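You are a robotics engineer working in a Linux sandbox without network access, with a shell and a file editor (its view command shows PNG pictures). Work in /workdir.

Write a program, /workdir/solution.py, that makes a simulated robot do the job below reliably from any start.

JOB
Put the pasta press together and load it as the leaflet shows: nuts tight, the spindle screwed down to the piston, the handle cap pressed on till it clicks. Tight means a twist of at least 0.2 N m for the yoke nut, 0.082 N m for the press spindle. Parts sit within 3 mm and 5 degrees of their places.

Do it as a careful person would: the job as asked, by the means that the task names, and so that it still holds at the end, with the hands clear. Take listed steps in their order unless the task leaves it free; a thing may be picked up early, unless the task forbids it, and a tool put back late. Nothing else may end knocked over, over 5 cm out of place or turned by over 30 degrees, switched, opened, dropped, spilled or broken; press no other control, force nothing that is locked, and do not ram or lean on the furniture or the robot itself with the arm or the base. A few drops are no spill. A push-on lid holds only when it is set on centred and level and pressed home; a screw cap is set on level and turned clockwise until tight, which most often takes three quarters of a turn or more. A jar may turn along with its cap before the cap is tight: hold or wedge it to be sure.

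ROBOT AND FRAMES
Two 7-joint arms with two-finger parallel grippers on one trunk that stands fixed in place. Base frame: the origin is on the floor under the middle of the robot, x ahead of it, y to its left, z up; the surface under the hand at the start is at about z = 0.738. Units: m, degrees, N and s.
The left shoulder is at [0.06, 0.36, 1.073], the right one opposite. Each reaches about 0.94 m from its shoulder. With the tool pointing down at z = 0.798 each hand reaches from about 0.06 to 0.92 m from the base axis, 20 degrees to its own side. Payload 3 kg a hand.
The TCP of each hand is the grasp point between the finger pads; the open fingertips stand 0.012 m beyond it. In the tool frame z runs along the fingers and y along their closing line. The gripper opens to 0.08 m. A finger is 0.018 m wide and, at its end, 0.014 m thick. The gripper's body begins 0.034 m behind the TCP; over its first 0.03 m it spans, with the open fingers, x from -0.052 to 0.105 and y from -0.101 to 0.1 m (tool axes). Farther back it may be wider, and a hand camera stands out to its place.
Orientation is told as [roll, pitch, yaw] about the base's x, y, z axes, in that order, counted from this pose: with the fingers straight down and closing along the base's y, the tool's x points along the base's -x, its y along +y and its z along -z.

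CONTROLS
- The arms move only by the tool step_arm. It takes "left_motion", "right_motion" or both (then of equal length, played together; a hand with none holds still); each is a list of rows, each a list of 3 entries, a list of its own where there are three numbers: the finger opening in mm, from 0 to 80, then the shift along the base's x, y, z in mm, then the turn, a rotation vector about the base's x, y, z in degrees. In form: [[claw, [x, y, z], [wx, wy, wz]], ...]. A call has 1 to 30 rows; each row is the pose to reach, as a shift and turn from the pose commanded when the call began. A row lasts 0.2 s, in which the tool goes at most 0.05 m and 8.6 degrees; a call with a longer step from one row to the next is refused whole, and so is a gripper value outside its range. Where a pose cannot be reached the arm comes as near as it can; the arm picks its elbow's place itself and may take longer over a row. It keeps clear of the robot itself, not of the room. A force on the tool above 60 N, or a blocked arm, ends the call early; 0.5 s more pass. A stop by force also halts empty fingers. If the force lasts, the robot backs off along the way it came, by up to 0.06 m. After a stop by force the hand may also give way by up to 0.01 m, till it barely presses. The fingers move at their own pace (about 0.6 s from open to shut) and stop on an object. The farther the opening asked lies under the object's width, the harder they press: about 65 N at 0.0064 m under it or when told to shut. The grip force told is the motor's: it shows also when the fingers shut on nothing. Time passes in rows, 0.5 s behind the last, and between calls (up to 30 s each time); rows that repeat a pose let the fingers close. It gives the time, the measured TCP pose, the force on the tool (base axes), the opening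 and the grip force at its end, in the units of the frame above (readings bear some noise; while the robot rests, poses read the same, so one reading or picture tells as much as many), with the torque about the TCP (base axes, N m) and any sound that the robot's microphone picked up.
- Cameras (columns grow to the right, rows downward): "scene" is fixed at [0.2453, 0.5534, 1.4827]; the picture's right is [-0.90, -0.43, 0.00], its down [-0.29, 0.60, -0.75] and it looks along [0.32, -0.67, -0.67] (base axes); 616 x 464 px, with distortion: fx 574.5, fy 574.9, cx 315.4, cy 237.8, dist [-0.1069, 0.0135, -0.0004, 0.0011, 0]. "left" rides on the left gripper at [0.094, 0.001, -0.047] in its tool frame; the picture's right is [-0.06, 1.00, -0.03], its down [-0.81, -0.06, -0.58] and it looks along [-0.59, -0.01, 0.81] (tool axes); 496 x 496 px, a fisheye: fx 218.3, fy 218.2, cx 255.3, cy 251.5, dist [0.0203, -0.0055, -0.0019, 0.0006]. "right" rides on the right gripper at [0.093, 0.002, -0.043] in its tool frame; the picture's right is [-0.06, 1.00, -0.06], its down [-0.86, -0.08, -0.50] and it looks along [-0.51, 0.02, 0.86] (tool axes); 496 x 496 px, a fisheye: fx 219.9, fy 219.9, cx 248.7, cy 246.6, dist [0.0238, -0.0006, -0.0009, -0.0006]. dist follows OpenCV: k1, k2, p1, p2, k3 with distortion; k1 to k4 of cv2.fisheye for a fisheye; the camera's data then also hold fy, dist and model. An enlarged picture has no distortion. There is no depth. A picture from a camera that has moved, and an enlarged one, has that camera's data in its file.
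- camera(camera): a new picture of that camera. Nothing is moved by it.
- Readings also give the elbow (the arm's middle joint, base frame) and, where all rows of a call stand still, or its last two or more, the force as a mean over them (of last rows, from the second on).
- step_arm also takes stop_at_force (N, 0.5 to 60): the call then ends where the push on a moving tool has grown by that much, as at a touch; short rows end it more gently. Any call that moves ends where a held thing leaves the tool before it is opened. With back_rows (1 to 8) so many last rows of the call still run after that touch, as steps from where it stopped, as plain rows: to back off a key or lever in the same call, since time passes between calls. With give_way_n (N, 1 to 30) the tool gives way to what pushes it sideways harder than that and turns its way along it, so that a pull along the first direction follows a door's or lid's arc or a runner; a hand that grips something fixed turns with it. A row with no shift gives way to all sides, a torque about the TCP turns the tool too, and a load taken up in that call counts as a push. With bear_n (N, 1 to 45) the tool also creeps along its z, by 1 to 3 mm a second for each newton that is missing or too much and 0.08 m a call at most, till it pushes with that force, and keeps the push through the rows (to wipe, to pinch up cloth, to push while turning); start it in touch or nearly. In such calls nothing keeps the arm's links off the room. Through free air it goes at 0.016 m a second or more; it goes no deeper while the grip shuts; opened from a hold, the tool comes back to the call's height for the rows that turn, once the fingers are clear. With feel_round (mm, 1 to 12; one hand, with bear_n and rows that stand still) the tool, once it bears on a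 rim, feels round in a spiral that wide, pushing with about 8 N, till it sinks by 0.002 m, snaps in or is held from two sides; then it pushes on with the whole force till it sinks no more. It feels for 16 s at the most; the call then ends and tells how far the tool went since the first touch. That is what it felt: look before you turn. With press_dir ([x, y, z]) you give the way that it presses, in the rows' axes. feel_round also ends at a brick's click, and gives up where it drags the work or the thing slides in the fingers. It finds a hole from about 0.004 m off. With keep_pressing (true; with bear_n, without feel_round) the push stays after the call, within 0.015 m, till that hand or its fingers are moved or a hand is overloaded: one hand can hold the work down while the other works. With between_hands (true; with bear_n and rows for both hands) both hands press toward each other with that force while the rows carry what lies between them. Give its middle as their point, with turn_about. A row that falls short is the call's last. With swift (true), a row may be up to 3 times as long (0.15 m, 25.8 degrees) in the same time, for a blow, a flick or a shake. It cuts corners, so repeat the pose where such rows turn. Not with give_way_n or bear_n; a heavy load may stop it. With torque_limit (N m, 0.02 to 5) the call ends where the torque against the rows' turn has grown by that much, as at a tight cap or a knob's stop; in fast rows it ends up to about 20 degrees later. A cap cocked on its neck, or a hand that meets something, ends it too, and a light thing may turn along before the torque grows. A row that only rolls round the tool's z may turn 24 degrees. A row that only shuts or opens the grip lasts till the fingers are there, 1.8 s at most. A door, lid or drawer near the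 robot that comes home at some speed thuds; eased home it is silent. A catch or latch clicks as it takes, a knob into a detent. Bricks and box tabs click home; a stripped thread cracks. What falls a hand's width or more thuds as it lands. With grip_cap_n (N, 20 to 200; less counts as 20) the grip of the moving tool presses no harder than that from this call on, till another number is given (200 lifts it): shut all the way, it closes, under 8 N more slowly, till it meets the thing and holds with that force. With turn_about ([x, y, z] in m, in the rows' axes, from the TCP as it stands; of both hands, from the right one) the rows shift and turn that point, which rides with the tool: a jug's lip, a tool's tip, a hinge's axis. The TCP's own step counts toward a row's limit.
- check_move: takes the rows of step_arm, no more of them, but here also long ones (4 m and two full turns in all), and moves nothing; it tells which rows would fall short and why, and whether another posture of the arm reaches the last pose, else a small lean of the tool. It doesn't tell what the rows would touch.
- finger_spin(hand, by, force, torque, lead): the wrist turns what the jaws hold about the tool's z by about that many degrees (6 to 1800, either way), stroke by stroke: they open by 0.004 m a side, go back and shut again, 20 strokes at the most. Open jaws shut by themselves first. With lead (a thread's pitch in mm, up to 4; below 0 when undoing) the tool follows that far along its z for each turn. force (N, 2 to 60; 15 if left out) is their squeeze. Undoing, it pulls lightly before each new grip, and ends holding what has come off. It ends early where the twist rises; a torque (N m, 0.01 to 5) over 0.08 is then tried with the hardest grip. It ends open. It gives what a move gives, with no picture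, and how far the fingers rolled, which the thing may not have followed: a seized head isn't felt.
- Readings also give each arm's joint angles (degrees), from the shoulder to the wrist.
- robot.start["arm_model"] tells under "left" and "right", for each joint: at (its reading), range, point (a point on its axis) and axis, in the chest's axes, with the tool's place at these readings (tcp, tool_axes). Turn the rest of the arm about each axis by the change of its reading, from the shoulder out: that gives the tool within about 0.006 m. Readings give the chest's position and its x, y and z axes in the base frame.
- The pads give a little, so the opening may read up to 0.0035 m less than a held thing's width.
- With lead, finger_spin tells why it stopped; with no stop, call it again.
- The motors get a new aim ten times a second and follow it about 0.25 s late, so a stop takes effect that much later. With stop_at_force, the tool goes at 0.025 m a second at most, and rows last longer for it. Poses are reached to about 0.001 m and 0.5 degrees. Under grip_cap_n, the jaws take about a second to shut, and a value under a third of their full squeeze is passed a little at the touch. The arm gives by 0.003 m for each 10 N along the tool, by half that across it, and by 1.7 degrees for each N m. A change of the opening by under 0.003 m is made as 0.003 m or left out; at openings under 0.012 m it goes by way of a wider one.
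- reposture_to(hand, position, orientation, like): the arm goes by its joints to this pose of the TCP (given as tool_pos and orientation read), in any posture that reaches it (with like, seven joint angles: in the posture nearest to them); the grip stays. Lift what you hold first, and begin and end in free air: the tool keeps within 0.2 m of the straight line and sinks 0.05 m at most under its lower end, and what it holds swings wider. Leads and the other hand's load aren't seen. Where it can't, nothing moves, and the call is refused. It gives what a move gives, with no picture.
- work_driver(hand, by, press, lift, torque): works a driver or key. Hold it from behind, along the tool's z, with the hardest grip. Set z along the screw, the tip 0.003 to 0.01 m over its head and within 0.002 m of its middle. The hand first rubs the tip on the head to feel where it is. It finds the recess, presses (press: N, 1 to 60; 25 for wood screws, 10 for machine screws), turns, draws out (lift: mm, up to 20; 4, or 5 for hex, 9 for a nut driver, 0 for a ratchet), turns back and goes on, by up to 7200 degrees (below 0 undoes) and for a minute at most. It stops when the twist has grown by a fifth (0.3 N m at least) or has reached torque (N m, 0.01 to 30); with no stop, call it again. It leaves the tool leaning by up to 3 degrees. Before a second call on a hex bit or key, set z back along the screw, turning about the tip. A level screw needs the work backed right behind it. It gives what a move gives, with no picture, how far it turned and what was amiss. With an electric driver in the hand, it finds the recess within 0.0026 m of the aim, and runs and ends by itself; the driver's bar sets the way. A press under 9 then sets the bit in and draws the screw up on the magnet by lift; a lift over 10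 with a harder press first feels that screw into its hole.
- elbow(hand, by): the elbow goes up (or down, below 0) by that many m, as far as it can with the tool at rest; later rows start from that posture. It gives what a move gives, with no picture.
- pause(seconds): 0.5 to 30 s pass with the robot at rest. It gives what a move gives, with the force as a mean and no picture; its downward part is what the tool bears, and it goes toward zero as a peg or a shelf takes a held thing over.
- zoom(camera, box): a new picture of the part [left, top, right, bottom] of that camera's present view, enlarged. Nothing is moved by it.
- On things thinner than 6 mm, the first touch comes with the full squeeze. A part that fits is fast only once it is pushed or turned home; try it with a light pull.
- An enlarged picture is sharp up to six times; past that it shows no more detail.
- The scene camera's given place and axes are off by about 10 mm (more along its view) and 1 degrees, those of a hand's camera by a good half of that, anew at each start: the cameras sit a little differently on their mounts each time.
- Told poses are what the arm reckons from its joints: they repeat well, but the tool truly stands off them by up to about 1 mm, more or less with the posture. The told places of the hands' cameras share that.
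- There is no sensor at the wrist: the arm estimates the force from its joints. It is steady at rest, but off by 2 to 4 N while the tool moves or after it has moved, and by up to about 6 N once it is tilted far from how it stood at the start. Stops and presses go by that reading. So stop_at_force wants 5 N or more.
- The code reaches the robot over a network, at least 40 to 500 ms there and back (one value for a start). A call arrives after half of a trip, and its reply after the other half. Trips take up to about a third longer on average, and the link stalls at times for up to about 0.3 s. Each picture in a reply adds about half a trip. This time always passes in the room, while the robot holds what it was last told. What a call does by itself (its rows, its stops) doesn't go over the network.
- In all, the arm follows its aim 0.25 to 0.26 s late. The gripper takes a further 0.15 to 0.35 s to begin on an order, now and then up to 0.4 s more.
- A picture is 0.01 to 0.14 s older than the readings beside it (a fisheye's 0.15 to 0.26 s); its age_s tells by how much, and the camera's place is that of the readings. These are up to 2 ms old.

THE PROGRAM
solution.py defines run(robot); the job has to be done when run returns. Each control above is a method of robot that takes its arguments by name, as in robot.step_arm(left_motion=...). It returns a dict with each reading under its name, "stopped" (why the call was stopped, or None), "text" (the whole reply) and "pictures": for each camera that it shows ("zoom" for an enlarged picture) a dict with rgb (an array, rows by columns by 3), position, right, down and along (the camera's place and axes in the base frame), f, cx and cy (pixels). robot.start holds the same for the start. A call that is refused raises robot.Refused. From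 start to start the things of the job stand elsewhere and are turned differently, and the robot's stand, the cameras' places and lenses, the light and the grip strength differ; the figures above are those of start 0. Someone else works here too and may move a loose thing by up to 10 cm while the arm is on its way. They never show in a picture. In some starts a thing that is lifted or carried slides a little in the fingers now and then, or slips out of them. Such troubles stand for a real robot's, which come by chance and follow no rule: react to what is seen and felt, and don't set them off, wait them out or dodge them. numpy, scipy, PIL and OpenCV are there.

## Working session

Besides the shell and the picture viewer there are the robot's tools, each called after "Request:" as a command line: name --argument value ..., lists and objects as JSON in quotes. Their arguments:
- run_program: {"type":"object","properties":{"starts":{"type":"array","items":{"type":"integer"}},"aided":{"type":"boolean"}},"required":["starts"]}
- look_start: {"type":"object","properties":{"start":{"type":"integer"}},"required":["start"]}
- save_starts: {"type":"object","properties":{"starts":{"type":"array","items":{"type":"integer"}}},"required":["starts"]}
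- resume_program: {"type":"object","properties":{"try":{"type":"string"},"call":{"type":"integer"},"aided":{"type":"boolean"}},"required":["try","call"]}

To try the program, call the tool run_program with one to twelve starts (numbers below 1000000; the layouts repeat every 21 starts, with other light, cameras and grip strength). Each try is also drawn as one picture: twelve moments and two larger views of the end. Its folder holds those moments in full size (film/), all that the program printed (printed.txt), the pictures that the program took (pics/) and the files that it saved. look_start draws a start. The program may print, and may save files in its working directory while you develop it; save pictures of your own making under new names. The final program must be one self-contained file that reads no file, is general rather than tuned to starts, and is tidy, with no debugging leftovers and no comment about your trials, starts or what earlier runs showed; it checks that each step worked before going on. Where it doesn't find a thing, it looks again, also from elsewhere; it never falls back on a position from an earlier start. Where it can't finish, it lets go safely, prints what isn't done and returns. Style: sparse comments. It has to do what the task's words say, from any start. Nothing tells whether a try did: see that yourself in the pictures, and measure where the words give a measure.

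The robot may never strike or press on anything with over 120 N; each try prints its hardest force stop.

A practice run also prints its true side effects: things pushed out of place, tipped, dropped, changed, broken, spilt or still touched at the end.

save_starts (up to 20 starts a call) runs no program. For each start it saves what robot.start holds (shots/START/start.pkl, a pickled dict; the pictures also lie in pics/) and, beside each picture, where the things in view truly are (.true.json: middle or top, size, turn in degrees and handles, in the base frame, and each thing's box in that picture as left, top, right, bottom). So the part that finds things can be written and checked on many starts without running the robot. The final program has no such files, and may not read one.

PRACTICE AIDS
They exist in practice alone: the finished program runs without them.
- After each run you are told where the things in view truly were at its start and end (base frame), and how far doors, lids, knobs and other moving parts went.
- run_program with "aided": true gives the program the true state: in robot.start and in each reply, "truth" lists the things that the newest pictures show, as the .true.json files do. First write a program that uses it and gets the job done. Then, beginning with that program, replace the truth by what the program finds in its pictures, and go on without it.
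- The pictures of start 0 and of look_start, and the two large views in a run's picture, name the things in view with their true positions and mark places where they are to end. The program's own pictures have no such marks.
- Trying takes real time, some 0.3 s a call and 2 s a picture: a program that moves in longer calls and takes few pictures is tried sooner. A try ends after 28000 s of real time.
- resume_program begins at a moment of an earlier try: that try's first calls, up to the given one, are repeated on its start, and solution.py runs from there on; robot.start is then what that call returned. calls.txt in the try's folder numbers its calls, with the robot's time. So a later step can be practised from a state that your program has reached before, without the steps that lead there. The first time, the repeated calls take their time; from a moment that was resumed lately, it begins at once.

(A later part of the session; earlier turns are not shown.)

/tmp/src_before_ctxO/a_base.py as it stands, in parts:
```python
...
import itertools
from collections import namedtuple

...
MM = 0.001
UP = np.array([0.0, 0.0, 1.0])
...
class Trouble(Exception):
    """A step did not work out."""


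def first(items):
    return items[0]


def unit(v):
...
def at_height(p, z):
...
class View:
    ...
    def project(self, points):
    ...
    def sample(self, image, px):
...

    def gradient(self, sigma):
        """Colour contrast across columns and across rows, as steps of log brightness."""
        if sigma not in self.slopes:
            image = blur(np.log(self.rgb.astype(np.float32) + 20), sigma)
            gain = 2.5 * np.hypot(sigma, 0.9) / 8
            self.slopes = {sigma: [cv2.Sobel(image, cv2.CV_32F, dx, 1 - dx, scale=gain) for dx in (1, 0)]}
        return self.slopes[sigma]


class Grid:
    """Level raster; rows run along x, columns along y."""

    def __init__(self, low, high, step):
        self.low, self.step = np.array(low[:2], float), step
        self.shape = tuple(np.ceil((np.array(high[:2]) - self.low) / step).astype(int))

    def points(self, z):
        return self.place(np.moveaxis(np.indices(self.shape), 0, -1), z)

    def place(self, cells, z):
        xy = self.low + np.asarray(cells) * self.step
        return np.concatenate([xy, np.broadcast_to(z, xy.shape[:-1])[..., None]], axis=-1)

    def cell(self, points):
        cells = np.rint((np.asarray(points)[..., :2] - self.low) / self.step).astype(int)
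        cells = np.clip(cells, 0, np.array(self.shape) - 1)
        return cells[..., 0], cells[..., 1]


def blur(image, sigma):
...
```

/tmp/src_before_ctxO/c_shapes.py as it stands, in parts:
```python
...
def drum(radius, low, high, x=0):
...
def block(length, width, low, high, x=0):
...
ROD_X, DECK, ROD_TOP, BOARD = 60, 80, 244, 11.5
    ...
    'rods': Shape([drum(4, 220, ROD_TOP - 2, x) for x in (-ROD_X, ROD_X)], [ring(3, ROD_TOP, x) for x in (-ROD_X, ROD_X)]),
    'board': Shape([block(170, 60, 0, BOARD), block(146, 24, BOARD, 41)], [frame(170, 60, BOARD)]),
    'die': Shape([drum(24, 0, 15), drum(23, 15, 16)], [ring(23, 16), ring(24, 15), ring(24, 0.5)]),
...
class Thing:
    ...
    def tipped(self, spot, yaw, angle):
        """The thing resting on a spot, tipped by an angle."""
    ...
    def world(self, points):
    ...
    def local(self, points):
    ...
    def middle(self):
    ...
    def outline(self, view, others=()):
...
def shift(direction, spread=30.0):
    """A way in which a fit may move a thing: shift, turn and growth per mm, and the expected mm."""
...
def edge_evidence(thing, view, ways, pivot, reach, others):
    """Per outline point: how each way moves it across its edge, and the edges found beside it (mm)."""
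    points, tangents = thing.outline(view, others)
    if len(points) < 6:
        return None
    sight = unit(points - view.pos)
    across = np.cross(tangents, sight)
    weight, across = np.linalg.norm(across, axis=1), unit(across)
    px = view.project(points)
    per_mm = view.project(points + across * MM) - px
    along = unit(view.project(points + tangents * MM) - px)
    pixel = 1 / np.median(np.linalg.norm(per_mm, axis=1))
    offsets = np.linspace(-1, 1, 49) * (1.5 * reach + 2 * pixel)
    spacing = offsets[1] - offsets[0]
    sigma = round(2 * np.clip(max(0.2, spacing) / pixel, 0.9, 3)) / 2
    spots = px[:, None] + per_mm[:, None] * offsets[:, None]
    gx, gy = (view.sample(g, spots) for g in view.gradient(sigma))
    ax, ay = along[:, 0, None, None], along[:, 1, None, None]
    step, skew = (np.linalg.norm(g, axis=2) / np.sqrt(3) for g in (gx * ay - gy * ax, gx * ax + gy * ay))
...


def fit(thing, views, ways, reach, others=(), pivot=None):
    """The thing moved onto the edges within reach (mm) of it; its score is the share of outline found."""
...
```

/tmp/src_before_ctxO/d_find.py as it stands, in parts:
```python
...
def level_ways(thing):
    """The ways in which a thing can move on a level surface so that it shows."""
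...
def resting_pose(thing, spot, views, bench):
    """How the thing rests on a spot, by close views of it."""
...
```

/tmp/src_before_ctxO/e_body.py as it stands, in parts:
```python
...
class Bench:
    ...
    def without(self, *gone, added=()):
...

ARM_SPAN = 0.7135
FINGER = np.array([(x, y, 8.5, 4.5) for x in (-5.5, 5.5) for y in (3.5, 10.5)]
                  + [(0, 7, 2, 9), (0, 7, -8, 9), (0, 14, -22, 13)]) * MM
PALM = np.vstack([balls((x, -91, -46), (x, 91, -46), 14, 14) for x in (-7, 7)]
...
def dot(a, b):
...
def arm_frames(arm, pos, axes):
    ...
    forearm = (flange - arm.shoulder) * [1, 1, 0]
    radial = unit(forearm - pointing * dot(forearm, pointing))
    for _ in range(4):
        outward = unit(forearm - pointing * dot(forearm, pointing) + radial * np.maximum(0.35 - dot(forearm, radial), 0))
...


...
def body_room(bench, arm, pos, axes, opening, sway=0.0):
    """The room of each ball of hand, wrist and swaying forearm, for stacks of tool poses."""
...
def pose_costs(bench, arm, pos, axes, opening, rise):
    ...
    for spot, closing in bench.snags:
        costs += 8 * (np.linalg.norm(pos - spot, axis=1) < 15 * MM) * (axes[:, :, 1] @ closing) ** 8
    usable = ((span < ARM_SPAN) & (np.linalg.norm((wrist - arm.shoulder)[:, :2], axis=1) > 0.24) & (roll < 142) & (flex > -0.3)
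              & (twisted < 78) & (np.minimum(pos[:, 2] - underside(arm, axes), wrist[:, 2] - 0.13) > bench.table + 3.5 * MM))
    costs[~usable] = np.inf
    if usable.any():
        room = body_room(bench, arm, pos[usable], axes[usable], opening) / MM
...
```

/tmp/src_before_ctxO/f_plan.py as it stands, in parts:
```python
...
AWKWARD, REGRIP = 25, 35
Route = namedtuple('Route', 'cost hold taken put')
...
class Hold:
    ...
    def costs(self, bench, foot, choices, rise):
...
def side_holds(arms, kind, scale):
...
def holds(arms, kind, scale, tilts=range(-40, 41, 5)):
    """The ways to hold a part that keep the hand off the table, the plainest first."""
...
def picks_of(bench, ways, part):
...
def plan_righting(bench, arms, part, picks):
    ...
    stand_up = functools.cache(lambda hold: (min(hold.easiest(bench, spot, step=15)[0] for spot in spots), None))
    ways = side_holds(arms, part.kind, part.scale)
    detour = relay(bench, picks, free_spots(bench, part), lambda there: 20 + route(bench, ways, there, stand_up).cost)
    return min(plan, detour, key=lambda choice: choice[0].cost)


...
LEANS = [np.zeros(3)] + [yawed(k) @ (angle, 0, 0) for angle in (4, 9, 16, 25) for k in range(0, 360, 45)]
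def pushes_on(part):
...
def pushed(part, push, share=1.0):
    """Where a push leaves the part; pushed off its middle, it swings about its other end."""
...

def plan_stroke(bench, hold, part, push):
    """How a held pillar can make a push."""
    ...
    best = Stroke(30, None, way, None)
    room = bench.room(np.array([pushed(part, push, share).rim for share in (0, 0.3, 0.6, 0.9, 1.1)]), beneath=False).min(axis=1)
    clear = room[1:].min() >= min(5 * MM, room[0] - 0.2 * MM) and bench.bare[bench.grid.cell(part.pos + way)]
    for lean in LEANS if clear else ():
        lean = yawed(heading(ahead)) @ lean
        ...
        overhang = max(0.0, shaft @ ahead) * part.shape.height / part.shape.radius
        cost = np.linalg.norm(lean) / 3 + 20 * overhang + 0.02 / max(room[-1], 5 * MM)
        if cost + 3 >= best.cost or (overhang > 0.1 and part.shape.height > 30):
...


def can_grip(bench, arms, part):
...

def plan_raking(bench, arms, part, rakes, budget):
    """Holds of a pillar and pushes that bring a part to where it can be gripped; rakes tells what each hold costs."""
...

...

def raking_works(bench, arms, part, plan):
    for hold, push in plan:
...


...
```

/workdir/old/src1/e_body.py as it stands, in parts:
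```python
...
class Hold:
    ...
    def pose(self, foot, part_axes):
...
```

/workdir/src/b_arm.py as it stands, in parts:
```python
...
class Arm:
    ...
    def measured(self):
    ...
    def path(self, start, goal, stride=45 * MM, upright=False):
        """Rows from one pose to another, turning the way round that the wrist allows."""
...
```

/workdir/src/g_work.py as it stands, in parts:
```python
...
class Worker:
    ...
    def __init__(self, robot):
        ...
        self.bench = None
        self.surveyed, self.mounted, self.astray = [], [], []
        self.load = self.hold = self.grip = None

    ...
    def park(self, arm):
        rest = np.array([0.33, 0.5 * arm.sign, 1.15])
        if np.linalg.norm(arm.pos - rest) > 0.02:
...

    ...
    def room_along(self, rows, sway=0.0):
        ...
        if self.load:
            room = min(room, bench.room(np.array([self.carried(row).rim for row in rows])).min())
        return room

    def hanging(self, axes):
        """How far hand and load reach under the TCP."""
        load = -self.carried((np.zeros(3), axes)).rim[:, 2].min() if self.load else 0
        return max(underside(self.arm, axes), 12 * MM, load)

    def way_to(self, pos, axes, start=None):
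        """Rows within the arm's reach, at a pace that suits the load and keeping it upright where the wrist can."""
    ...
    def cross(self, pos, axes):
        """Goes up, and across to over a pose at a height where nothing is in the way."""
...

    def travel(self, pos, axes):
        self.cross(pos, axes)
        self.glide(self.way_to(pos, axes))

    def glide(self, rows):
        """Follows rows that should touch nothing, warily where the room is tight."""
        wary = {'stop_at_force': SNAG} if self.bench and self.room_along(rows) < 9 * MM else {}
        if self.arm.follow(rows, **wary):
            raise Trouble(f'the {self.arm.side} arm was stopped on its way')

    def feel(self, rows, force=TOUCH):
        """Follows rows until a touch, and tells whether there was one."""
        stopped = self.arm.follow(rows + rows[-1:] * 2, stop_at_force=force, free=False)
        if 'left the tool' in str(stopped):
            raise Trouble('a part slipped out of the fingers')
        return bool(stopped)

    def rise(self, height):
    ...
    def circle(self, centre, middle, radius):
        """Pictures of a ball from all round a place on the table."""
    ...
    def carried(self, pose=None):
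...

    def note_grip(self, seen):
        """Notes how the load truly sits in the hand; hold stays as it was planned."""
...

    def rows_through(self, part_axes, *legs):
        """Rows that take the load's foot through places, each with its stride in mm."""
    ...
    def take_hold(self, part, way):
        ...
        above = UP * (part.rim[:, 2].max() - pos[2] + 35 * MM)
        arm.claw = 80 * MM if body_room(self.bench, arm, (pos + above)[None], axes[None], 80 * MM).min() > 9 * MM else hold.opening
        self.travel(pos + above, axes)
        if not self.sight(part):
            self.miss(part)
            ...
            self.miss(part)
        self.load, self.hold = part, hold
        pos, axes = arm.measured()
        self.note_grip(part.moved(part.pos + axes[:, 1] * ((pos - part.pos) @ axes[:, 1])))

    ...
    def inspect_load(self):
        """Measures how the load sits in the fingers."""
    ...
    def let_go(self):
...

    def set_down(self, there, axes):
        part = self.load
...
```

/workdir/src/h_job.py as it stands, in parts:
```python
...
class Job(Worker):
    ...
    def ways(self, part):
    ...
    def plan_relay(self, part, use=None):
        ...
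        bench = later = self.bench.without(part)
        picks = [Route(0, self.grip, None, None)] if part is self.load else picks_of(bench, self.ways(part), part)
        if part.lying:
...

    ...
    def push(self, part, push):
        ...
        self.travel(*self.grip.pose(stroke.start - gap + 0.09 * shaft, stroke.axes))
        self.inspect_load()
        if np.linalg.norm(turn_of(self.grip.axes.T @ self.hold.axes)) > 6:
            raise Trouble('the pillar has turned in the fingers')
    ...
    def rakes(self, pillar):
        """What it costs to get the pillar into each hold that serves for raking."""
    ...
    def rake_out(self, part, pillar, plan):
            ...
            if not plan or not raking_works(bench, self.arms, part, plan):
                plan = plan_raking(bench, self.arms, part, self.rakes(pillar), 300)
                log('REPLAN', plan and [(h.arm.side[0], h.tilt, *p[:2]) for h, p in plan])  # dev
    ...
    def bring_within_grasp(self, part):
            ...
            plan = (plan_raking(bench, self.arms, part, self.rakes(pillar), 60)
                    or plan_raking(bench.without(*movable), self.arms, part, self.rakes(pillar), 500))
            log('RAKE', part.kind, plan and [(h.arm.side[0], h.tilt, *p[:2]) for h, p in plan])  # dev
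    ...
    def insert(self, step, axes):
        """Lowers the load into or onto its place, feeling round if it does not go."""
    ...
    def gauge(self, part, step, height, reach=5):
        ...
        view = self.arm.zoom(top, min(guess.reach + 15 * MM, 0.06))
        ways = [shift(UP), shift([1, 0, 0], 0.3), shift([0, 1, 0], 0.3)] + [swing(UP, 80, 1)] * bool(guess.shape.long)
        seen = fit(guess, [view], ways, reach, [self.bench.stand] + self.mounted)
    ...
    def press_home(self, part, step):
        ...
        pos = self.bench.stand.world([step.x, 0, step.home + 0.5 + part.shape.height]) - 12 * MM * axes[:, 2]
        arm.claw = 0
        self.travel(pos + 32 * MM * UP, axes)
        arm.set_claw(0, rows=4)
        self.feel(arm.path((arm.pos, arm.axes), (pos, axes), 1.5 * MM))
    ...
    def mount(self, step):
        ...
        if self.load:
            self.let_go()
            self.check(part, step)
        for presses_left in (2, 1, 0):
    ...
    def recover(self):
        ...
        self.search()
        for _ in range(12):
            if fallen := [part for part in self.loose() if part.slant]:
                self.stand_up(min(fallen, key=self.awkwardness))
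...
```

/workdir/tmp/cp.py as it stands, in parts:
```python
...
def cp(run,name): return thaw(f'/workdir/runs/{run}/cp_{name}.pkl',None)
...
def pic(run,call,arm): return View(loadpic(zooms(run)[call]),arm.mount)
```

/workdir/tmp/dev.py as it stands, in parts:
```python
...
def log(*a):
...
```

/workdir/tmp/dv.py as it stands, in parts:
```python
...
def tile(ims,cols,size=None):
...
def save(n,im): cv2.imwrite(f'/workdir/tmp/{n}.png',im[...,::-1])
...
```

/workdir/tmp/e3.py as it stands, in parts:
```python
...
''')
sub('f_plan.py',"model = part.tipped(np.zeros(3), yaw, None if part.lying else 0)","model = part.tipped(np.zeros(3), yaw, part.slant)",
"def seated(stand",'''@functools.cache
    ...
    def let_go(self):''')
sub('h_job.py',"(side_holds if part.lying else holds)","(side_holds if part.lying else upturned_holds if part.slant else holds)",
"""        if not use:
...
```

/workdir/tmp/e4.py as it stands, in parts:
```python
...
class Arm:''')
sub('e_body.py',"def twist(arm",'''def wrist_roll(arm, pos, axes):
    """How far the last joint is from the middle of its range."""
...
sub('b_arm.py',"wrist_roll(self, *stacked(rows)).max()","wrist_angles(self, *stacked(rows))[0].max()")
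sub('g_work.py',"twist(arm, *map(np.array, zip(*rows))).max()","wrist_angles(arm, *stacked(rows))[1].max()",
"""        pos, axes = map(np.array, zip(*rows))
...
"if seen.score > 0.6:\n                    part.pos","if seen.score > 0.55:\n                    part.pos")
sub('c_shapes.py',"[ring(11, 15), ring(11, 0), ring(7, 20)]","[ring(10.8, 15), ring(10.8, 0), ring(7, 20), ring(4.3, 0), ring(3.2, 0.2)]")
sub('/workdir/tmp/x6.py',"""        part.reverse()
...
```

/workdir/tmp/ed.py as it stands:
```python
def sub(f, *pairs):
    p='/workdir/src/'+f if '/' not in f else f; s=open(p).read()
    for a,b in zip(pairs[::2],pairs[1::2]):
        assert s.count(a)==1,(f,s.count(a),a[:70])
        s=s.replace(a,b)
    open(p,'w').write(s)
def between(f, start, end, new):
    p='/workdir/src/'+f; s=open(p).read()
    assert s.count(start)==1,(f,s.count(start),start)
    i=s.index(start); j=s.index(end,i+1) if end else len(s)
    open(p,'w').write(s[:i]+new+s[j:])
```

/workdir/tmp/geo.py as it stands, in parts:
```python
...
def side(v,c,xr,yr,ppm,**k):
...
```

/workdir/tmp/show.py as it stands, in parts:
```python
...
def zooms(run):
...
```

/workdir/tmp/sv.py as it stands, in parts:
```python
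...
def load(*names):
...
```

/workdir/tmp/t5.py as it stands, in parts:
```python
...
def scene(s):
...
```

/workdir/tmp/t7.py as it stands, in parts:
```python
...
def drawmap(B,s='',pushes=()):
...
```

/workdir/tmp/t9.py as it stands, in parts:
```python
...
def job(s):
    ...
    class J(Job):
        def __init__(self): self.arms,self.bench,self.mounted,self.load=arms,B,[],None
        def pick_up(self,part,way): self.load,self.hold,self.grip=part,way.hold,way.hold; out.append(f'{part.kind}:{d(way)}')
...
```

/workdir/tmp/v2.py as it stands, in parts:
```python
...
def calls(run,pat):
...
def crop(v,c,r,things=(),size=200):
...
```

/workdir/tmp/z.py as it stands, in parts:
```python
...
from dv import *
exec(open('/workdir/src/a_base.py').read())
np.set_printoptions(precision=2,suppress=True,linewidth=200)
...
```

```bash
cd /workdir && python - <<'E'
import sys; sys.path.insert(0,'tmp')
from ed import *
sub('e_body.py', "    radial = unit(forearm - pointing * dot(forearm, pointing))\n", "    radial = np.cross(pointing, unit(np.cross(UP, forearm)))\n",
"(np.linalg.norm(pos - spot, axis=1) < 15 * MM)", "(np.linalg.norm((pos - spot)[:, :2], axis=1) < 15 * MM)",
"    costs[~usable] = np.inf\n", """    for point in (pos, wrist):
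        usable &= np.linalg.norm((point - REST * (1, -arm.sign, 1))[:, :2], axis=1) > 0.31
    costs[~usable] = np.inf
""",
"ARM_SPAN = 0.7135\n", "ARM_SPAN = 0.7135\nREST = np.array([0.33, 0.5, 1.15])\n")
sub('a_base.py', '''    """A step did not work out."""
''', '''    """A step did not work out."""


class Blocked(Trouble):
    """An arm did not get where it was sent."""
''')
sub('g_work.py', "rest = np.array([0.33, 0.5 * arm.sign, 1.15])", "rest = REST * (1, arm.sign, 1)",
'''        load = -self.carried((np.zeros(3), axes)).rim[:, 2].min() if self.load else 0
''', '''        load = -self.load_rim((np.zeros(3), axes))[:, 2].min() if self.load else 0
''',
"np.array([self.carried(row).rim for row in rows])", "np.array([self.load_rim(row) for row in rows])",
'''    def note_grip(self''', '''    def load_rim(self, pose):
        """Points round the load, which sags when it is held off its middle."""
        rim = self.carried(pose).rim
        return rim - UP * np.linalg.norm(rim - pose[0], axis=1, keepdims=True) * 0.2 * bool(self.hold.site)

    def note_grip(self''',
'''    def travel(self, pos, axes):
        self.cross(pos, axes)
        self.glide(self.way_to(pos, axes))
''', '''    def travel(self, pos, axes, claw=None):
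        try:
            self.cross(pos, axes)
            if claw is not None:
                self.arm.claw = claw
            self.glide(self.way_to(pos, axes))
        except Blocked:
            if self.bench:
                self.bench.snags.append((pos, axes[:, 1]))
            raise

    def follow(self, rows, **options):
        stopped = self.arm.follow(rows, **options)
        if 'left the tool' in str(stopped):
            raise Trouble('a part slipped out of the fingers')
        return bool(stopped)
''',
'''        if self.arm.follow(rows, **wary):
            raise Trouble(''', '''        if self.follow(rows, **wary):
            raise Blocked(''',
'''        stopped = self.arm.follow(rows + rows[-1:] * 2, stop_at_force=force, free=False)
        if 'left the tool' in str(stopped):
            raise Trouble('a part slipped out of the fingers')
        return bool(stopped)
''', '''        return self.follow(rows + rows[-1:] * 2, stop_at_force=force, free=False)
''',
'''        arm.claw = 80 * MM if body_room(self.bench, arm, (pos + above)[None], axes[None], 80 * MM).min() > 9 * MM else hold.opening
        self.travel(pos + above, axes)
''', '''        roomy = body_room(self.bench, arm, (pos + above)[None], axes[None], 80 * MM).min() > 9 * MM
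        self.travel(pos + above, axes, 80 * MM if roomy else hold.opening)
''',
"        self.load, self.hold = part, hold\n", "        self.load, self.hold, self.touches = part, hold, [0]\n",
"        self.surveyed, self.mounted, self.astray = [], [], []\n", "        self.surveyed, self.mounted, self.astray, self.touches = [], [], [], []\n")
between('g_work.py', "        self.inspect_load()\n        overshoot", "        self.let_go()\n        part.pos[2]", '''        if not self.hold.site:
            self.inspect_load()
        overshoot = (0.7 if part.kind == 'dough' else 8) * MM
        self.feel(self.rows_through(axes, (there.pos + 4 * MM * UP, 4), (there.pos - overshoot * UP, 1)), 6)
        log('foot', (self.carried().pos - there.pos) / MM)  # dev
        if not self.has_landed(there, axes):
            self.bench.bare[self.bench.grid.cell(there.rim)] = False
            raise Trouble(f'the {part.kind} could not be set down')
''')
sub('g_work.py', "    def set_down(self", '''    def has_landed(self, there, axes):
        """Whether the load touched as high as it was picked up or touched before, or else is seen to have slid."""
        excess = (self.arm.measured()[0] - self.hold.pose(there.pos, axes)[0])[2]
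        if any(excess < earlier + 4 * MM for earlier in self.touches):
            return True
        self.touches.append(excess)
        self.inspect_load()
        return self.carried().pos[2] < there.pos[2] + 4 * MM

    def set_down(self''')
sub('h_job.py', """        arm.claw = 0
        self.travel(pos + 32 * MM * UP, axes)
""", """        self.travel(pos + 32 * MM * UP, axes)
""",
"ways = [shift(UP), shift([1, 0, 0], 0.3), shift([0, 1, 0], 0.3)]", "ways = [shift(UP, 0.4 * reach), shift([1, 0, 0], 0.6), shift([0, 1, 0], 0.6)]",
"picks = [Route(0, self.grip, None, None)] if part is self.load else picks_of(bench, self.ways(part), part)",
"""picks = [Route(0, self.grip, None, None), Route(30, self.hold, None, None)]
        if part is not self.load:
            picks = picks_of(bench, self.ways(part), part)""")
E
cat tmp/t7.py tmp/t10.py; sed -n 1,40p tmp/t5.py
```

```text
from t5 import *
def drawmap(B,s='',pushes=()):
    st=B.stand; G=Grid(st.pos-[0.15,0.36,0],st.pos+[0.27,0.36,0],1.5*MM); P=G.points(B.table)
    im=np.full((*G.shape,3),120,np.uint8); im[B.bare[B.grid.cell(P)]]=235
    im[B.clutter[(*B.grid.cell(P),2)]==0]=(60,60,160)
    im[st.distance(P)==0]=(255,190,190); im[st.distance(P+UP*0.003,False)==0]=(220,60,60)
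    for t in B.parts:
        im[t.distance(P)==0]=(200,150,40) if t.shape.height>30 else (60,160,60)
    im=im[::-1,::-1].copy()
    px=lambda p:(int(G.shape[1]-1-G.cell(p)[1]),int(G.shape[0]-1-G.cell(p)[0]))
    for t in B.parts: cv2.putText(im,t.kind[:3],px(t.pos+[0,0.02,0]),0,0.45,(0,0,0),1)
    for p in pushes: cv2.arrowedLine(im,px(p.start),px(p.start+p.way),(255,0,255),1,tipLength=0.3)
    cv2.putText(im,f'{s} {st.pos[0]:.2f} {st.pos[1]:.2f}',(5,20),0,0.6,(255,0,0),2); return im
if __name__=='__main__':
    save('a',tile([drawmap(scene(int(s))[0],s) for s in sys.argv[1:]],3))
"""offline righting plans for random lying poses"""
from t7 import *
import t5
G=load(); globals().update(G); t5.__dict__.update(G)
def job(s):
    cv2.setNumThreads(1); G['log']=lambda *a:None; B,arms=scene(s); rng=np.random.default_rng(s); out=[]
    for kind in ('pillar','spindle','barrel','dough','piston','nut','cap'):
        p=next(q for q in B.parts if q.kind==kind); b=B.without(p); res=[]; t0=time.time()
        while len(res)<5:
            t=p.tipped(at_height(B.stand.pos+[rng.uniform(-.22,.1),rng.uniform(-.3,.3),0],B.table),rng.uniform(0,360))
            if b.room(t.rim).min()<0.004: continue
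            cs=[]
            for k in range(1 if kind in ONE_WAY_UP else 2):
                r,th=plan_righting(b,arms,t,picks_of(b,side_holds(arms,kind,t.scale),t)); cs.append((r.cost,th is not None and th.lying)); t.reverse()
            c,ly=min(cs); res.append(f'{c:.0f}'+'L'*int(ly)+(f'({(t.middle-B.stand.pos)[0]*1e3:.0f},{(t.middle-B.stand.pos)[1]*1e3:.0f},r{b.room(t.rim).min()*1e3:.0f})' if c>1e3 else ''))
        out.append(f'{kind} '+' '.join(res)+f' {time.time()-t0:.0f}s')
    return f'{s}: '+' | '.join(out)
if __name__=='__main__':
    for r in Pool(2).imap(job,[int(a) for a in sys.argv[1:]]): print(r,flush=True)
from sv import *
import time,types,os
from multiprocessing import Pool
globals().update(load(*'abcdef'))
BR={}
def scene(s):
    if not os.path.exists('br.pkl'):
        D={}
        for k in range(21):
            d=survey(k,View); D[k]=((d['left']['z']+d['right']['z'])/2,{q:d[q]['bracket'] for q in ('left','right')})
        pickle.dump(D,open('br.pkl','wb'))
    z,br=pickle.load(open('br.pkl','rb'))[s]
    sc,pos,ax=pickle.load(open('stands.pkl','rb'))[s]; st=Thing('stand',sc,pos,ax)
    T=[Thing(KIND[t['name']],sc,at_height(t['centre'],t['foot_top_z'][0]),yawed(t['yaw'])) for t in truth(s) if t['name'] in KIND]
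    if len(T)<12: e=EXTRA[s]; T.append(Thing(e[0],sc,(*e[1:],z)))
    B=Bench(z,st,Thing('board',sc,*pickle.load(open('boards.pkl','rb'))[s]) if os.path.exists('boards.pkl') else st,T); B.map_clutter(pickle.load(open('reliefs.pkl','rb'))[s])
    arms=[]
    for side,sg in (('left',1),('right',-1)):
        a=Arm.__new__(Arm); a.side,a.sign,a.shoulder,a.bracket=side,sg,np.array([.06,.36*sg,1.073]),br[side]; arms.append(a)
    return B,tuple(arms)
def d(r): return 'inf' if r.cost==np.inf else f'{r.cost:.0f}{r.hold.arm.side[0]}{r.hold.tilt or ""}'+(f'@{r.hold.site}' if r.hold.site else '')
def job(s):
    cv2.setNumThreads(1)
    B,arms=scene(s); st=B.stand; out=[]; t0=time.time(); L=B
    for step in STEPS:
        t=min((t for t in L.parts if t.kind==step.kind and t in B.parts),key=lambda t:route(L.without(t),holds(arms,t.kind,t.scale),t).cost); L=L.without(t); H=holds(arms,t.kind,t.scale)
        both=route(L,H,t,mounting(L,step))
        if both.cost>25:
            pick=route(L,H,t); now=route(B.without(t),H,t)
            txt=f'{step.kind}{st.local(t.pos)[:2].round().astype(int)} both {d(both)} pick {d(pick)} now {d(now)}'
            if now.cost>AWKWARD:
                for a in arms:
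                    t1=time.time(); c,P=plan_raking(B.without(t),Hold(a,'pillar',st.scale),arms,t)
                    txt+=f' | {a.side[0]} {c:.0f} '+' '.join(f'{heading(p.way):.0f}/{np.degrees(np.arccos(min(1,p.axes[2,2]))):.0f}' for p in P)+f' {time.time()-t1:.0f}s'
            else:
                r,there=relay(B.without(t) if pick.cost>AWKWARD else L,L,H,t,mounting(L,step)); txt+=f' relay {d(r)}'
            out.append(f'{s} '+txt)
        L=L.without(added=[seated(st,step,step.home)])
    return '\n'.join(out)+f'   ({time.time()-t0:.0f}s)'
if __name__=='__main__':
```

```bash
cd /workdir && grep -E "zoom" runs/039_start10/log.txt | tail -6 | tr '\n' ' '; cd tmp; python - <<'E'
from cp import *
j=cp('039_start10','trouble273'); B=j.bench
import re
Z=sorted(zooms('039_start10')); Z=[z for z in Z if z<=273][-4:]
ims=[]
for z in Z[:3]:
    v=pic('039_start10',z,j.arm); im=np.clip(v.rgb*1.5,0,255).astype(np.uint8).copy()
    for t in [B.board]+[p for p in B.parts if p.lying]:
        for p in v.project(t.outline(v)[0]): cv2.circle(im,tuple(int(x) for x in p),1,(0,255,255),-1)
    for x in range(-80,81,20):
        cv2.circle(im,tuple(int(x) for x in v.project(B.board.world([x,0,11.5]))),2,(255,0,255),-1)
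    ims.append(im)
save('a',tile(ims,3))
E
```

```text
  #247 zoom   #255 zoom   #261 zoom   #267 zoom   #273 zoom   #284 zoom 
```

View /workdir/tmp/a.png

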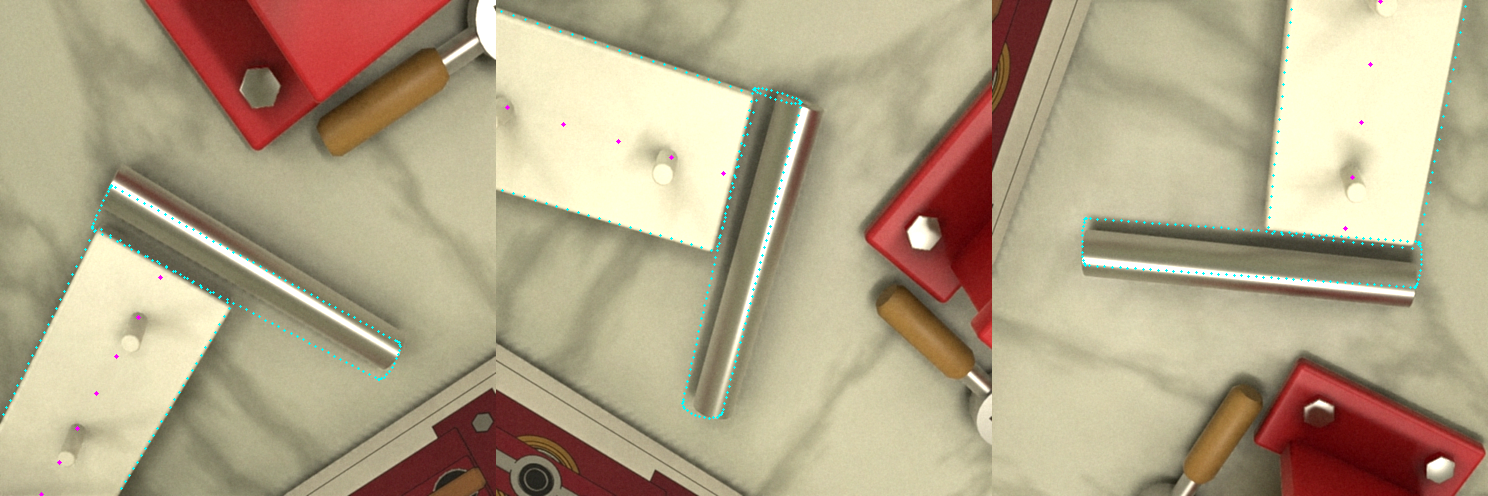

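```bash
cd /workdir && python - <<'E'
import sys; sys.path.insert(0,'tmp')
from ed import *
between('a_base.py', "    def gradient(self", "\n\nclass Grid", '''    def gradient(self, sigma, glint):
        """Colour contrast across columns and across rows, without bright streaks narrower than glint."""
        if (sigma, glint) not in self.slopes:
            image = cv2.morphologyEx(self.rgb, cv2.MORPH_OPEN, cv2.getStructuringElement(cv2.MORPH_ELLIPSE, (glint, glint)))
            image = blur(np.log(image.astype(np.float32) + 20), sigma)
            gain = 2.5 * np.hypot(sigma, 0.9) / 8
            self.slopes = dict(list(self.slopes.items())[-3:])
            self.slopes[sigma, glint] = [cv2.Sobel(image, cv2.CV_32F, dx, 1 - dx, scale=gain) for dx in (1, 0)]
        return self.slopes[sigma, glint]
''')
sub('c_shapes.py', "    gx, gy = (view.sample(g, spots) for g in view.gradient(sigma))", """    glint = 1 + 4 * round(1.2 / pixel) * bool(thing.lying and thing.kind == 'pillar')
    gx, gy = (view.sample(g, spots) for g in view.gradient(sigma, glint))""",
"block(146, 24, BOARD, 41)]", "drum(4, BOARD, 41, -60), drum(4, BOARD, 41), drum(12, BOARD, 41, 60)]")
E
cd tmp; cat v2.py; grep -l "FOUND pillar 90" ../runs/*/log.txt
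```

```text
from cp import *
import re
def calls(run,pat):
    n=0; out=[]
    for l in open(f'/workdir/runs/{run}/log.txt'):
        m=re.match(r'  #(\d+)',l); n=int(m[1]) if m else n
        if re.match(pat,l): out.append((n,l))
    return out
def circle_views(run,kind):
    j=cp(run,kind); n=calls(run,'CHECKPOINT '+kind)[0][0]; ks=sorted(k for k in zooms(run) if k>n)[:4]
    side=[l for m,l in calls(run,r'  #\d+ t') if m<ks[0]][-1].split()[2]
    return j,[pic(run,k,j.arms[side=='r']) for k in ks]
def crop(v,c,r,things=(),size=200):
    p=v.project(c); h=r*v.focal[0]/np.linalg.norm(c-v.pos); M=np.array([[size/2/h,0,size/2-p[0]*size/2/h],[0,size/2/h,size/2-p[1]*size/2/h]])
    im=np.clip(cv2.warpAffine(v.rgb,M,(size,size),flags=cv2.INTER_CUBIC)*1.4,0,255).astype(np.uint8)
    for t in things:
        for u in v.project(t.outline(v)[0]): q=M@np.r_[u,1]; cv2.circle(im,(int(q[0]*16),int(q[1]*16)),10,(0,255,255),-1,cv2.LINE_AA,4)
    return im
if __name__=='__main__':
    ims=[]
    for run,kind,c in (('037_start1','piston',(.539,-.008,.758)),('037_start4','piston',(.565,.006,.757)),('037_start9','piston',(.453,-.025,.755)),('037_start17','piston',(.533,.246,.765)),('037_start9','nut',(.503,.415,.75)),('037_start4','cap',(.455,.061,.748))):
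        j,V=circle_views(run,kind); ims+=[crop(v,np.array(c),0.04,size=150) for v in V]
    print(V[0].rgb.shape); save('a',tile(ims,8))
../runs/039_start10/log.txt
../runs/039_start13/log.txt
```

```bash
cd /workdir/tmp; grep -h "FOUND pillar" ../runs/03[78]*/log.txt | head; cat > v3.py <<'E'
from v2 import *
ims=[]
for run,name in (('039_start10','trouble273'),('039_start13','trouble570')):
    j=cp(run,name); part=next(p for p in j.bench.parts if p.lying); B=j.bench.without(part)
    for n,l in calls(run,'FOUND pillar'):
        ks=sorted(k for k in zooms(run) if k<=n)[-4:]; side=[l for m,l in calls(run,r'  #\d+ t') if m<ks[0]][-1].split()[2]
        V=[pic(run,k,j.arms[side=='r']) for k in ks]
        v=[float(x) for x in l.replace('[',' ').replace(']',' ').split()[3:]]
        spot=at_height(np.array(v[:3])*MM,B.table); t=part.tipped(spot,v[3],90)
        s=resting_pose(t,spot,V,B); print((s.middle-t.middle)/MM,s.score,[round(fit(s,[w],level_ways(s),6).score,2) for w in V])
        ims+=[crop(w,s.middle,0.08,[s],300) for w in V]
save('a',tile(ims,4))
E
python v3.py
```

```text
FOUND pillar True [394.34  98.19 746.87] 118.48 0.71
FOUND pillar True [568.33 -16.72 754.12] 109.86 0.93
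FOUND pillar True [416.33 -31.57 746.36] 117.52 0.87
FOUND pillar True [359.2   85.5  743.94] 137.0 0.92
  poses [(0, 90, 0.85), (180, 90, 0.84), (270, 90, 0.33), (90, 90, 0.33)]
[-1.8  5.5  0. ] 0.8495267060430814 [0.17, 0.33, 0.64, 0.34]
  poses [(0, 90, 0.67), (180, 90, 0.64), (0, 0, 0.18), (210, 90, 0.14)]
[ 1.55 -9.23  0.  ] 0.6654007848145325 [0.23, 0.37, 0.33, 0.3]
  poses [(0, 90, 0.7), (180, 90, 0.66), (0, 0, 0.23), (150, 90, 0.16)]
[ 0.04 -0.07  0.  ] 0.6960442119373754 [0.26, 0.37, 0.33, 0.29]
```

View /workdir/tmp/a.png

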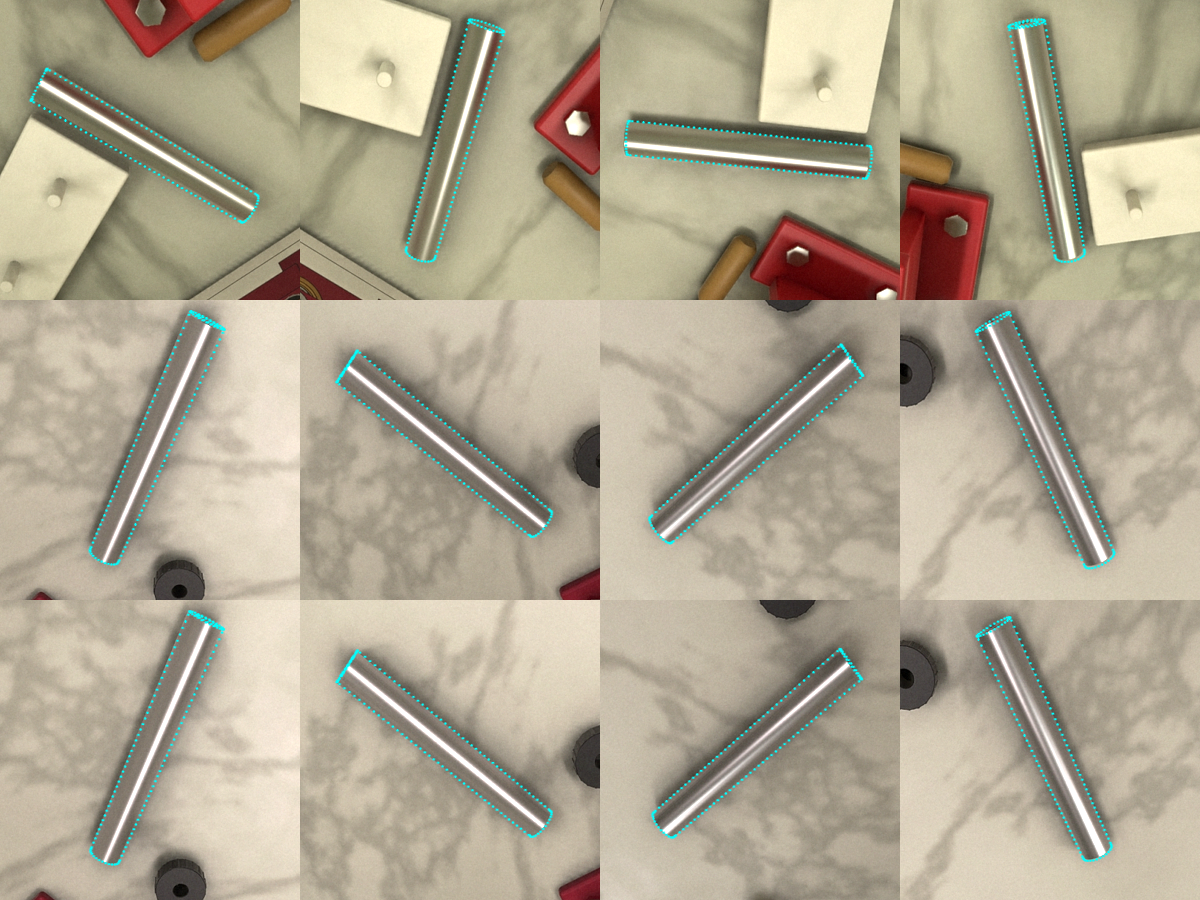

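```bash
cd /workdir/tmp; export OMP_NUM_THREADS=1 OPENBLAS_NUM_THREADS=1; sed -i 's/self.mounted,self.load=arms,B,\[\],None/self.mounted,self.load=arms,B,[],None; self.grip=self.hold=None/' t11.py t9.py; time N=3 timeout 570 python t11.py
```

```text
4.0 n0 FAIL (26s)
real	9m30.012s
user	0m0.494s
sys	0m0.050s
```

```bash
cd /workdir/tmp; pkill -f t11.py; export OMP_NUM_THREADS=1 OPENBLAS_NUM_THREADS=1; python - <<'E'
from ed import *
sub('/workdir/tmp/t11.py', "    try:\n        for _ in range(12):", """    import signal
    def late(*a): raise TimeoutError
    signal.signal(signal.SIGALRM,late); signal.alarm(int(os.environ.get('T',100)))
    try:
        for _ in range(12):""", "    bad=", "    except TimeoutError: out.insert(0,'FAIL time')\n    signal.alarm(0)\n    bad=")
E
time V=1 N=2 timeout 500 python t11.py
```

```text
0.0 n0 board pil:16r>T pil:17r>T (29s)
0.1 n5 board pil:39r>L pil:4l>T (40s)
1.0 n0 board spi:11r>T pil:12r>T (26s)
1.1 n4 pil:2r ~10 ~9 ~4 ~4 ~4>T pil:12l>T (63s)
2.0 n4 board pil:21r>T (2s)
2.1 n4 pil:7l>T (2s)
3.0 n4 board pil:19r>T (21s)
3.1 n4 board pil:37r>L pil:5l>T (43s)
4.0 n0 FAIL (26s)
4.1 n5 board nut:19r-10>T pil:15r>T (24s)
5.0 n5 board pil:40r>L pil:6l>T (46s)
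5.1 n0 board pil:17r>T pil:18l>T (30s)
6.0 n4 board pil:16r>T (24s)
6.1 n4 board pil:24r>T (2s)
7.0 n4 board pil:45r>L pil:5l>T (40s)
7.1 n4 board spi:10r>T pil:15r>T (27s)
8.0 n4 board pil:2r ~12>T pil:22r>T (28s)
8.1 n5 board pil:19r>T (23s)
9.0 n5 board spi:8r>T pil:16r>T (3s)
9.1 n5 board pil:7r>T (25s)
10.0 n4 board spi:11r>T pil:11r>T (25s)
10.1 n0 board pil:47r>L pil:8r>T (50s)
11.0 n5 board pil:15l>T (24s)
11.1 n4 pil:22r>T (24s)
12.0 n0 spi:22r-25>T pil:19r-30>T pil:9l18 ~12 ~8 ~8 ~7 ~7 ~7 ~9>T pil:20r>T (67s)
12.1 n0 pil:22l>T (31s)
13.0 n5 pil:9l>T (2s)
13.1 n4 board pil:12l>T (25s)
14.0 n4 pil:9l>T (3s)
14.1 n0 pil:9l>T (27s)
15.0 n4 pil:9l>T (25s)
15.1 n0 board pil:20r>T (25s)
16.0 n5 pil:9r>T (2s)
16.1 n4 pil:11r>T (19s)
real	8m20.014s
user	0m0.585s
sys	0m0.195s
```

```bash
cd /workdir/tmp; pkill -f t11.py; export OMP_NUM_THREADS=1 OPENBLAS_NUM_THREADS=1; python - <<'E'
from ed import *
sub('f_plan.py', "    ways = side_holds(arms, part.kind, part.scale)\n", "    ways = [hold for hold in side_holds(arms, part.kind, part.scale) if hold.cost < 2 and hold.axes[2, 2] < 0]\n")
E
python t7.py 2 8; time timeout 550 python t9.py 2 8;  python t7.py 2 8
```

```text
2 dough:12l>T pillar:11l-18~y4>T spindle:12r>T | die:49r20>T die:29r35 yoke:37l30 FAIL the handle cannot be gripped where it is (127s)
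8 | die:32l35 yoke:29l-20 FAIL the handle cannot be gripped where it is (74s)
real	2m7.634s
user	3m18.852s
sys	0m0.338s
```

View /workdir/tmp/a.png

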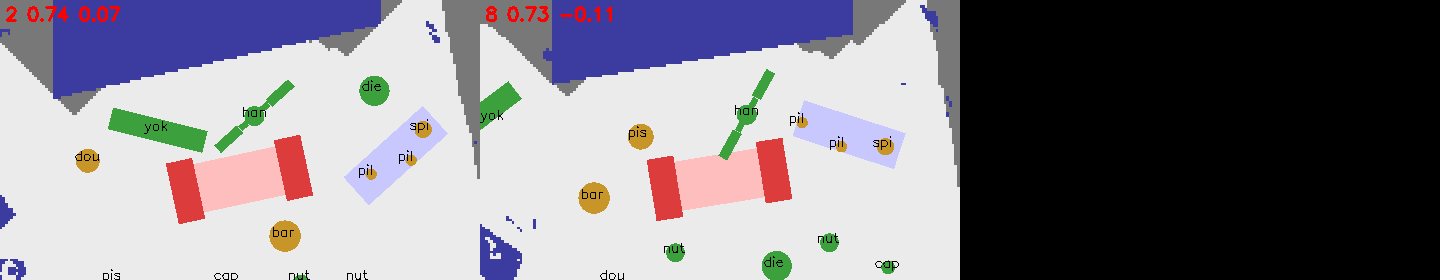

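```bash
cd /workdir/tmp; export OMP_NUM_THREADS=1 OPENBLAS_NUM_THREADS=1; python - <<'E'
from ed import *
between('f_plan.py', "def plan_raking(", "def raking_works", '''def hidden_by(stand, part):
    """How far (mm) a part has to go to come out beside the stand or from under it."""
    aside, ahead, _ = stand.local(part.middle)
    return max(0, min(160 - abs(aside), 50 - ahead if part.reach > 60 * MM else 160))


def plan_raking(bench, arms, part, rakes, budget):
    """Holds of a pillar and pushes that bring a part to where it can be gripped; rakes tells what each hold costs."""
    order = itertools.count()
    queues, reached, tried = defaultdict(list), set(), Counter()

    def cell(thing, size):
        return *np.rint((thing.middle - part.middle)[:2] / (size * MM)), round(thing.yaw / (0.7 * size))

    def note(plans, here):
        for push in pushes_on(here):
            there = pushed(here, push)
            guess = min(plans.values(), key=first)[0] + 0.7 * hidden_by(bench.stand, there)
            if cell(there, 13) not in reached and room_for(bench, here, push):
                heapq.heappush(queues[cell(there, 40)], (guess, next(order), plans, here, push))

    note({hold: (cost, []) for hold, cost in rakes.items()}, part)
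    while budget and any(queues.values()):
        region = min((r for r in queues if queues[r]), key=lambda r: queues[r][0][0] + 6 * tried[r])
        plans, here, push = heapq.heappop(queues[region])[2:]
        there = pushed(here, push)
        if cell(there, 13) in reached:
            continue
        budget -= 1
        tried[region] += 1
        least, cheapest = min(plans.values(), key=first)
        onward = {}
        for hold, plan in plans.items():
            cost, strokes = min(plan, (least + REGRIP, cheapest), key=first)
            onward[hold] = (cost + 8 + plan_stroke(bench, hold, here, push).cost, strokes + [(hold, push)])
        least, cheapest = min(onward.values(), key=first)
        if least < np.inf:
            if can_grip(bench, arms, there):
                log('raking budget left', budget, least)  # dev
                return cheapest
            reached.add(cell(there, 13))
            note(onward, there)
    return None


''')
sub('f_plan.py', '''def plan_stroke(''', '''def room_for(bench, part, push):
    """How much room a part has after a push; none if it meets something on the way."""
    room = bench.room(np.array([pushed(part, push, share).rim for share in (0, 0.3, 0.6, 0.9, 1.1)]), beneath=False).min(axis=1)
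    clear = room[1:].min() >= min(5 * MM, room[0] - 0.2 * MM) and bench.bare[bench.grid.cell(pushed(part, push).middle)]
    return max(room[-1], 5 * MM) * clear


def plan_stroke(''',
'''    room = bench.room(np.array([pushed(part, push, share).rim for share in (0, 0.3, 0.6, 0.9, 1.1)]), beneath=False).min(axis=1)
    clear = room[1:].min() >= min(5 * MM, room[0] - 0.2 * MM) and bench.bare[bench.grid.cell(part.middle + way)]
    for lean in LEANS if clear else ():''', '''    room = room_for(bench, part, push)
    for lean in LEANS if room else ():''', "0.02 / max(room[-1], 5 * MM)", "0.02 / room")
sub('a_base.py', "from collections import namedtuple", "from collections import Counter, defaultdict, namedtuple")
E
cat > t12.py <<'E'
from t7 import *
import t5
G=load(); globals().update(G); t5.__dict__.update(G)
def job(s):
    cv2.setNumThreads(1); G['log']=print; B,arms=scene(s); p=next(q for q in B.parts if q.kind=='handle'); b=B.without(*B.parts); t0=time.time()
    P=plan_raking(b,arms,p,{h:0 for h in holds(arms,'pillar',p.scale,(0,18,-18))},1500)
    print(s,P and [(h.arm.side[0],h.tilt,*u[:2],round(u[2]*1e3)) for h,u in P],time.time()-t0,flush=True)
    S=[]; T=[p]
    for h,u in P or []: S.append(plan_stroke(b,h,T[-1],u)); T.append(pushed(T[-1],u))
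    print([round(k.cost) for k in S])
    return drawmap(b.without(added=[T[0],T[-1]]),s,S)
if __name__=='__main__':
    save('a',tile(Pool(2).map(job,[int(a) for a in sys.argv[1:]],1),3))
E
time timeout 570 python t12.py 2 8 3 7 10 20
```

```text
raking budget left 1453 112.91054029530349
8 [('r', 18, 0, 180, 34), ('r', 18, 0, 180, 34), ('r', 18, 62, 90, 22), ('r', 18, 0, 180, 34), ('r', 18, 0, 180, 34), ('r', 18, 0, 180, 14)] 9.72181224822998
[11, 7, 9, 9, 12, 18]
raking budget left 1499 14.42233102686254
3 [('r', 0, 0, 180, 34)] 0.45757269859313965
[6]
raking budget left 1461 115.35890097310197
7 [('r', 18, 0, 180, 34), ('r', 18, 0, 180, 34), ('r', 18, 0, 180, 34), ('r', 18, 0, 180, 34), ('r', 18, 62, 270, 22), ('r', 18, 0, 270, 34)] 11.65904688835144
[12, 10, 8, 9, 11, 17]
raking budget left 1496 47.90439745499228
10 [('r', -18, 0, 180, 34), ('r', -18, 0, 180, 34), ('r', -18, 0, 180, 34)] 1.5812528133392334
[9, 8, 7]
raking budget left 1452 41.12066129511703
20 [('l', -18, 0, 180, 34), ('l', -18, 0, 90, 34), ('l', -18, 0, 90, 34)] 12.065698146820068
raking budget left 1053 184.82063892155287
2 [('l', 18, 62, 270, 22), ('l', 18, 62, 270, 22), ('r', 18, 0, 0, 34), ('r', 18, 0, 0, 34), ('l', 18, 0, 0, 14), ('l', 18, 0, 0, 34)] 129.82451176643372
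[6, 7, 4]
[14, 9, 10, 16, 10, 8]
real	2m11.502s
user	2m48.531s
sys	0m1.289s
```

View /workdir/tmp/a.png

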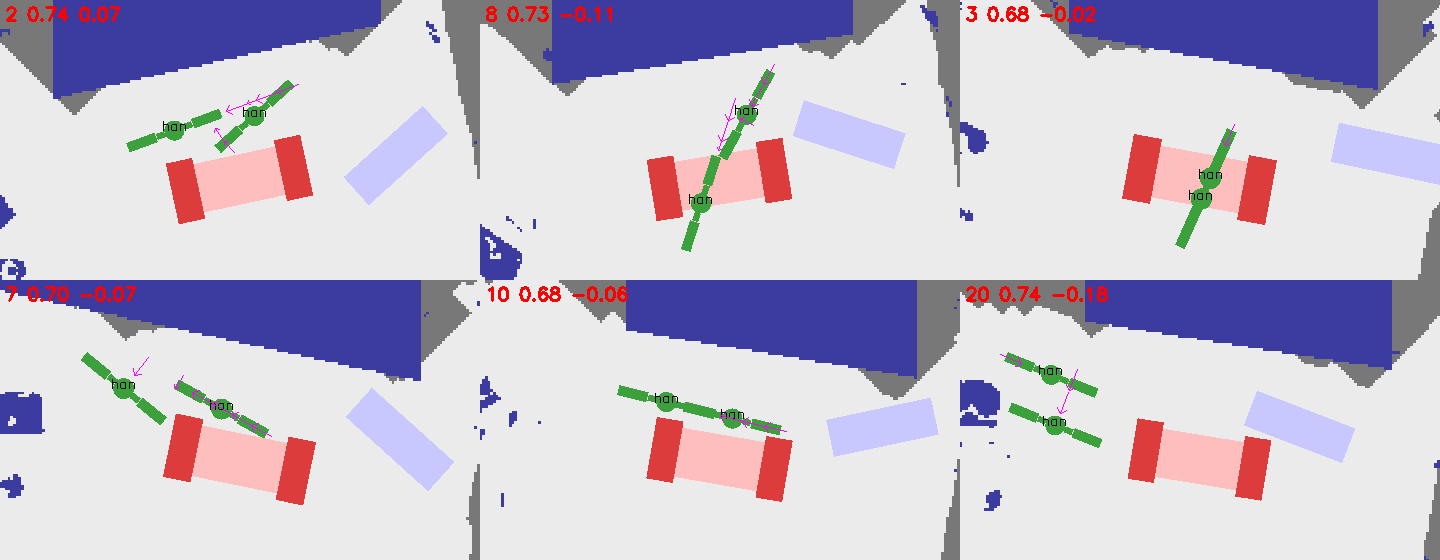

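```bash
cd /workdir; sed -i 's/self.rakes(pillar), 500))/self.rakes(pillar), 1200))/; s/self.rakes(pillar), 300)/self.rakes(pillar), 600)/' src/h_job.py; tmp/build
```

```text
(no output)
```

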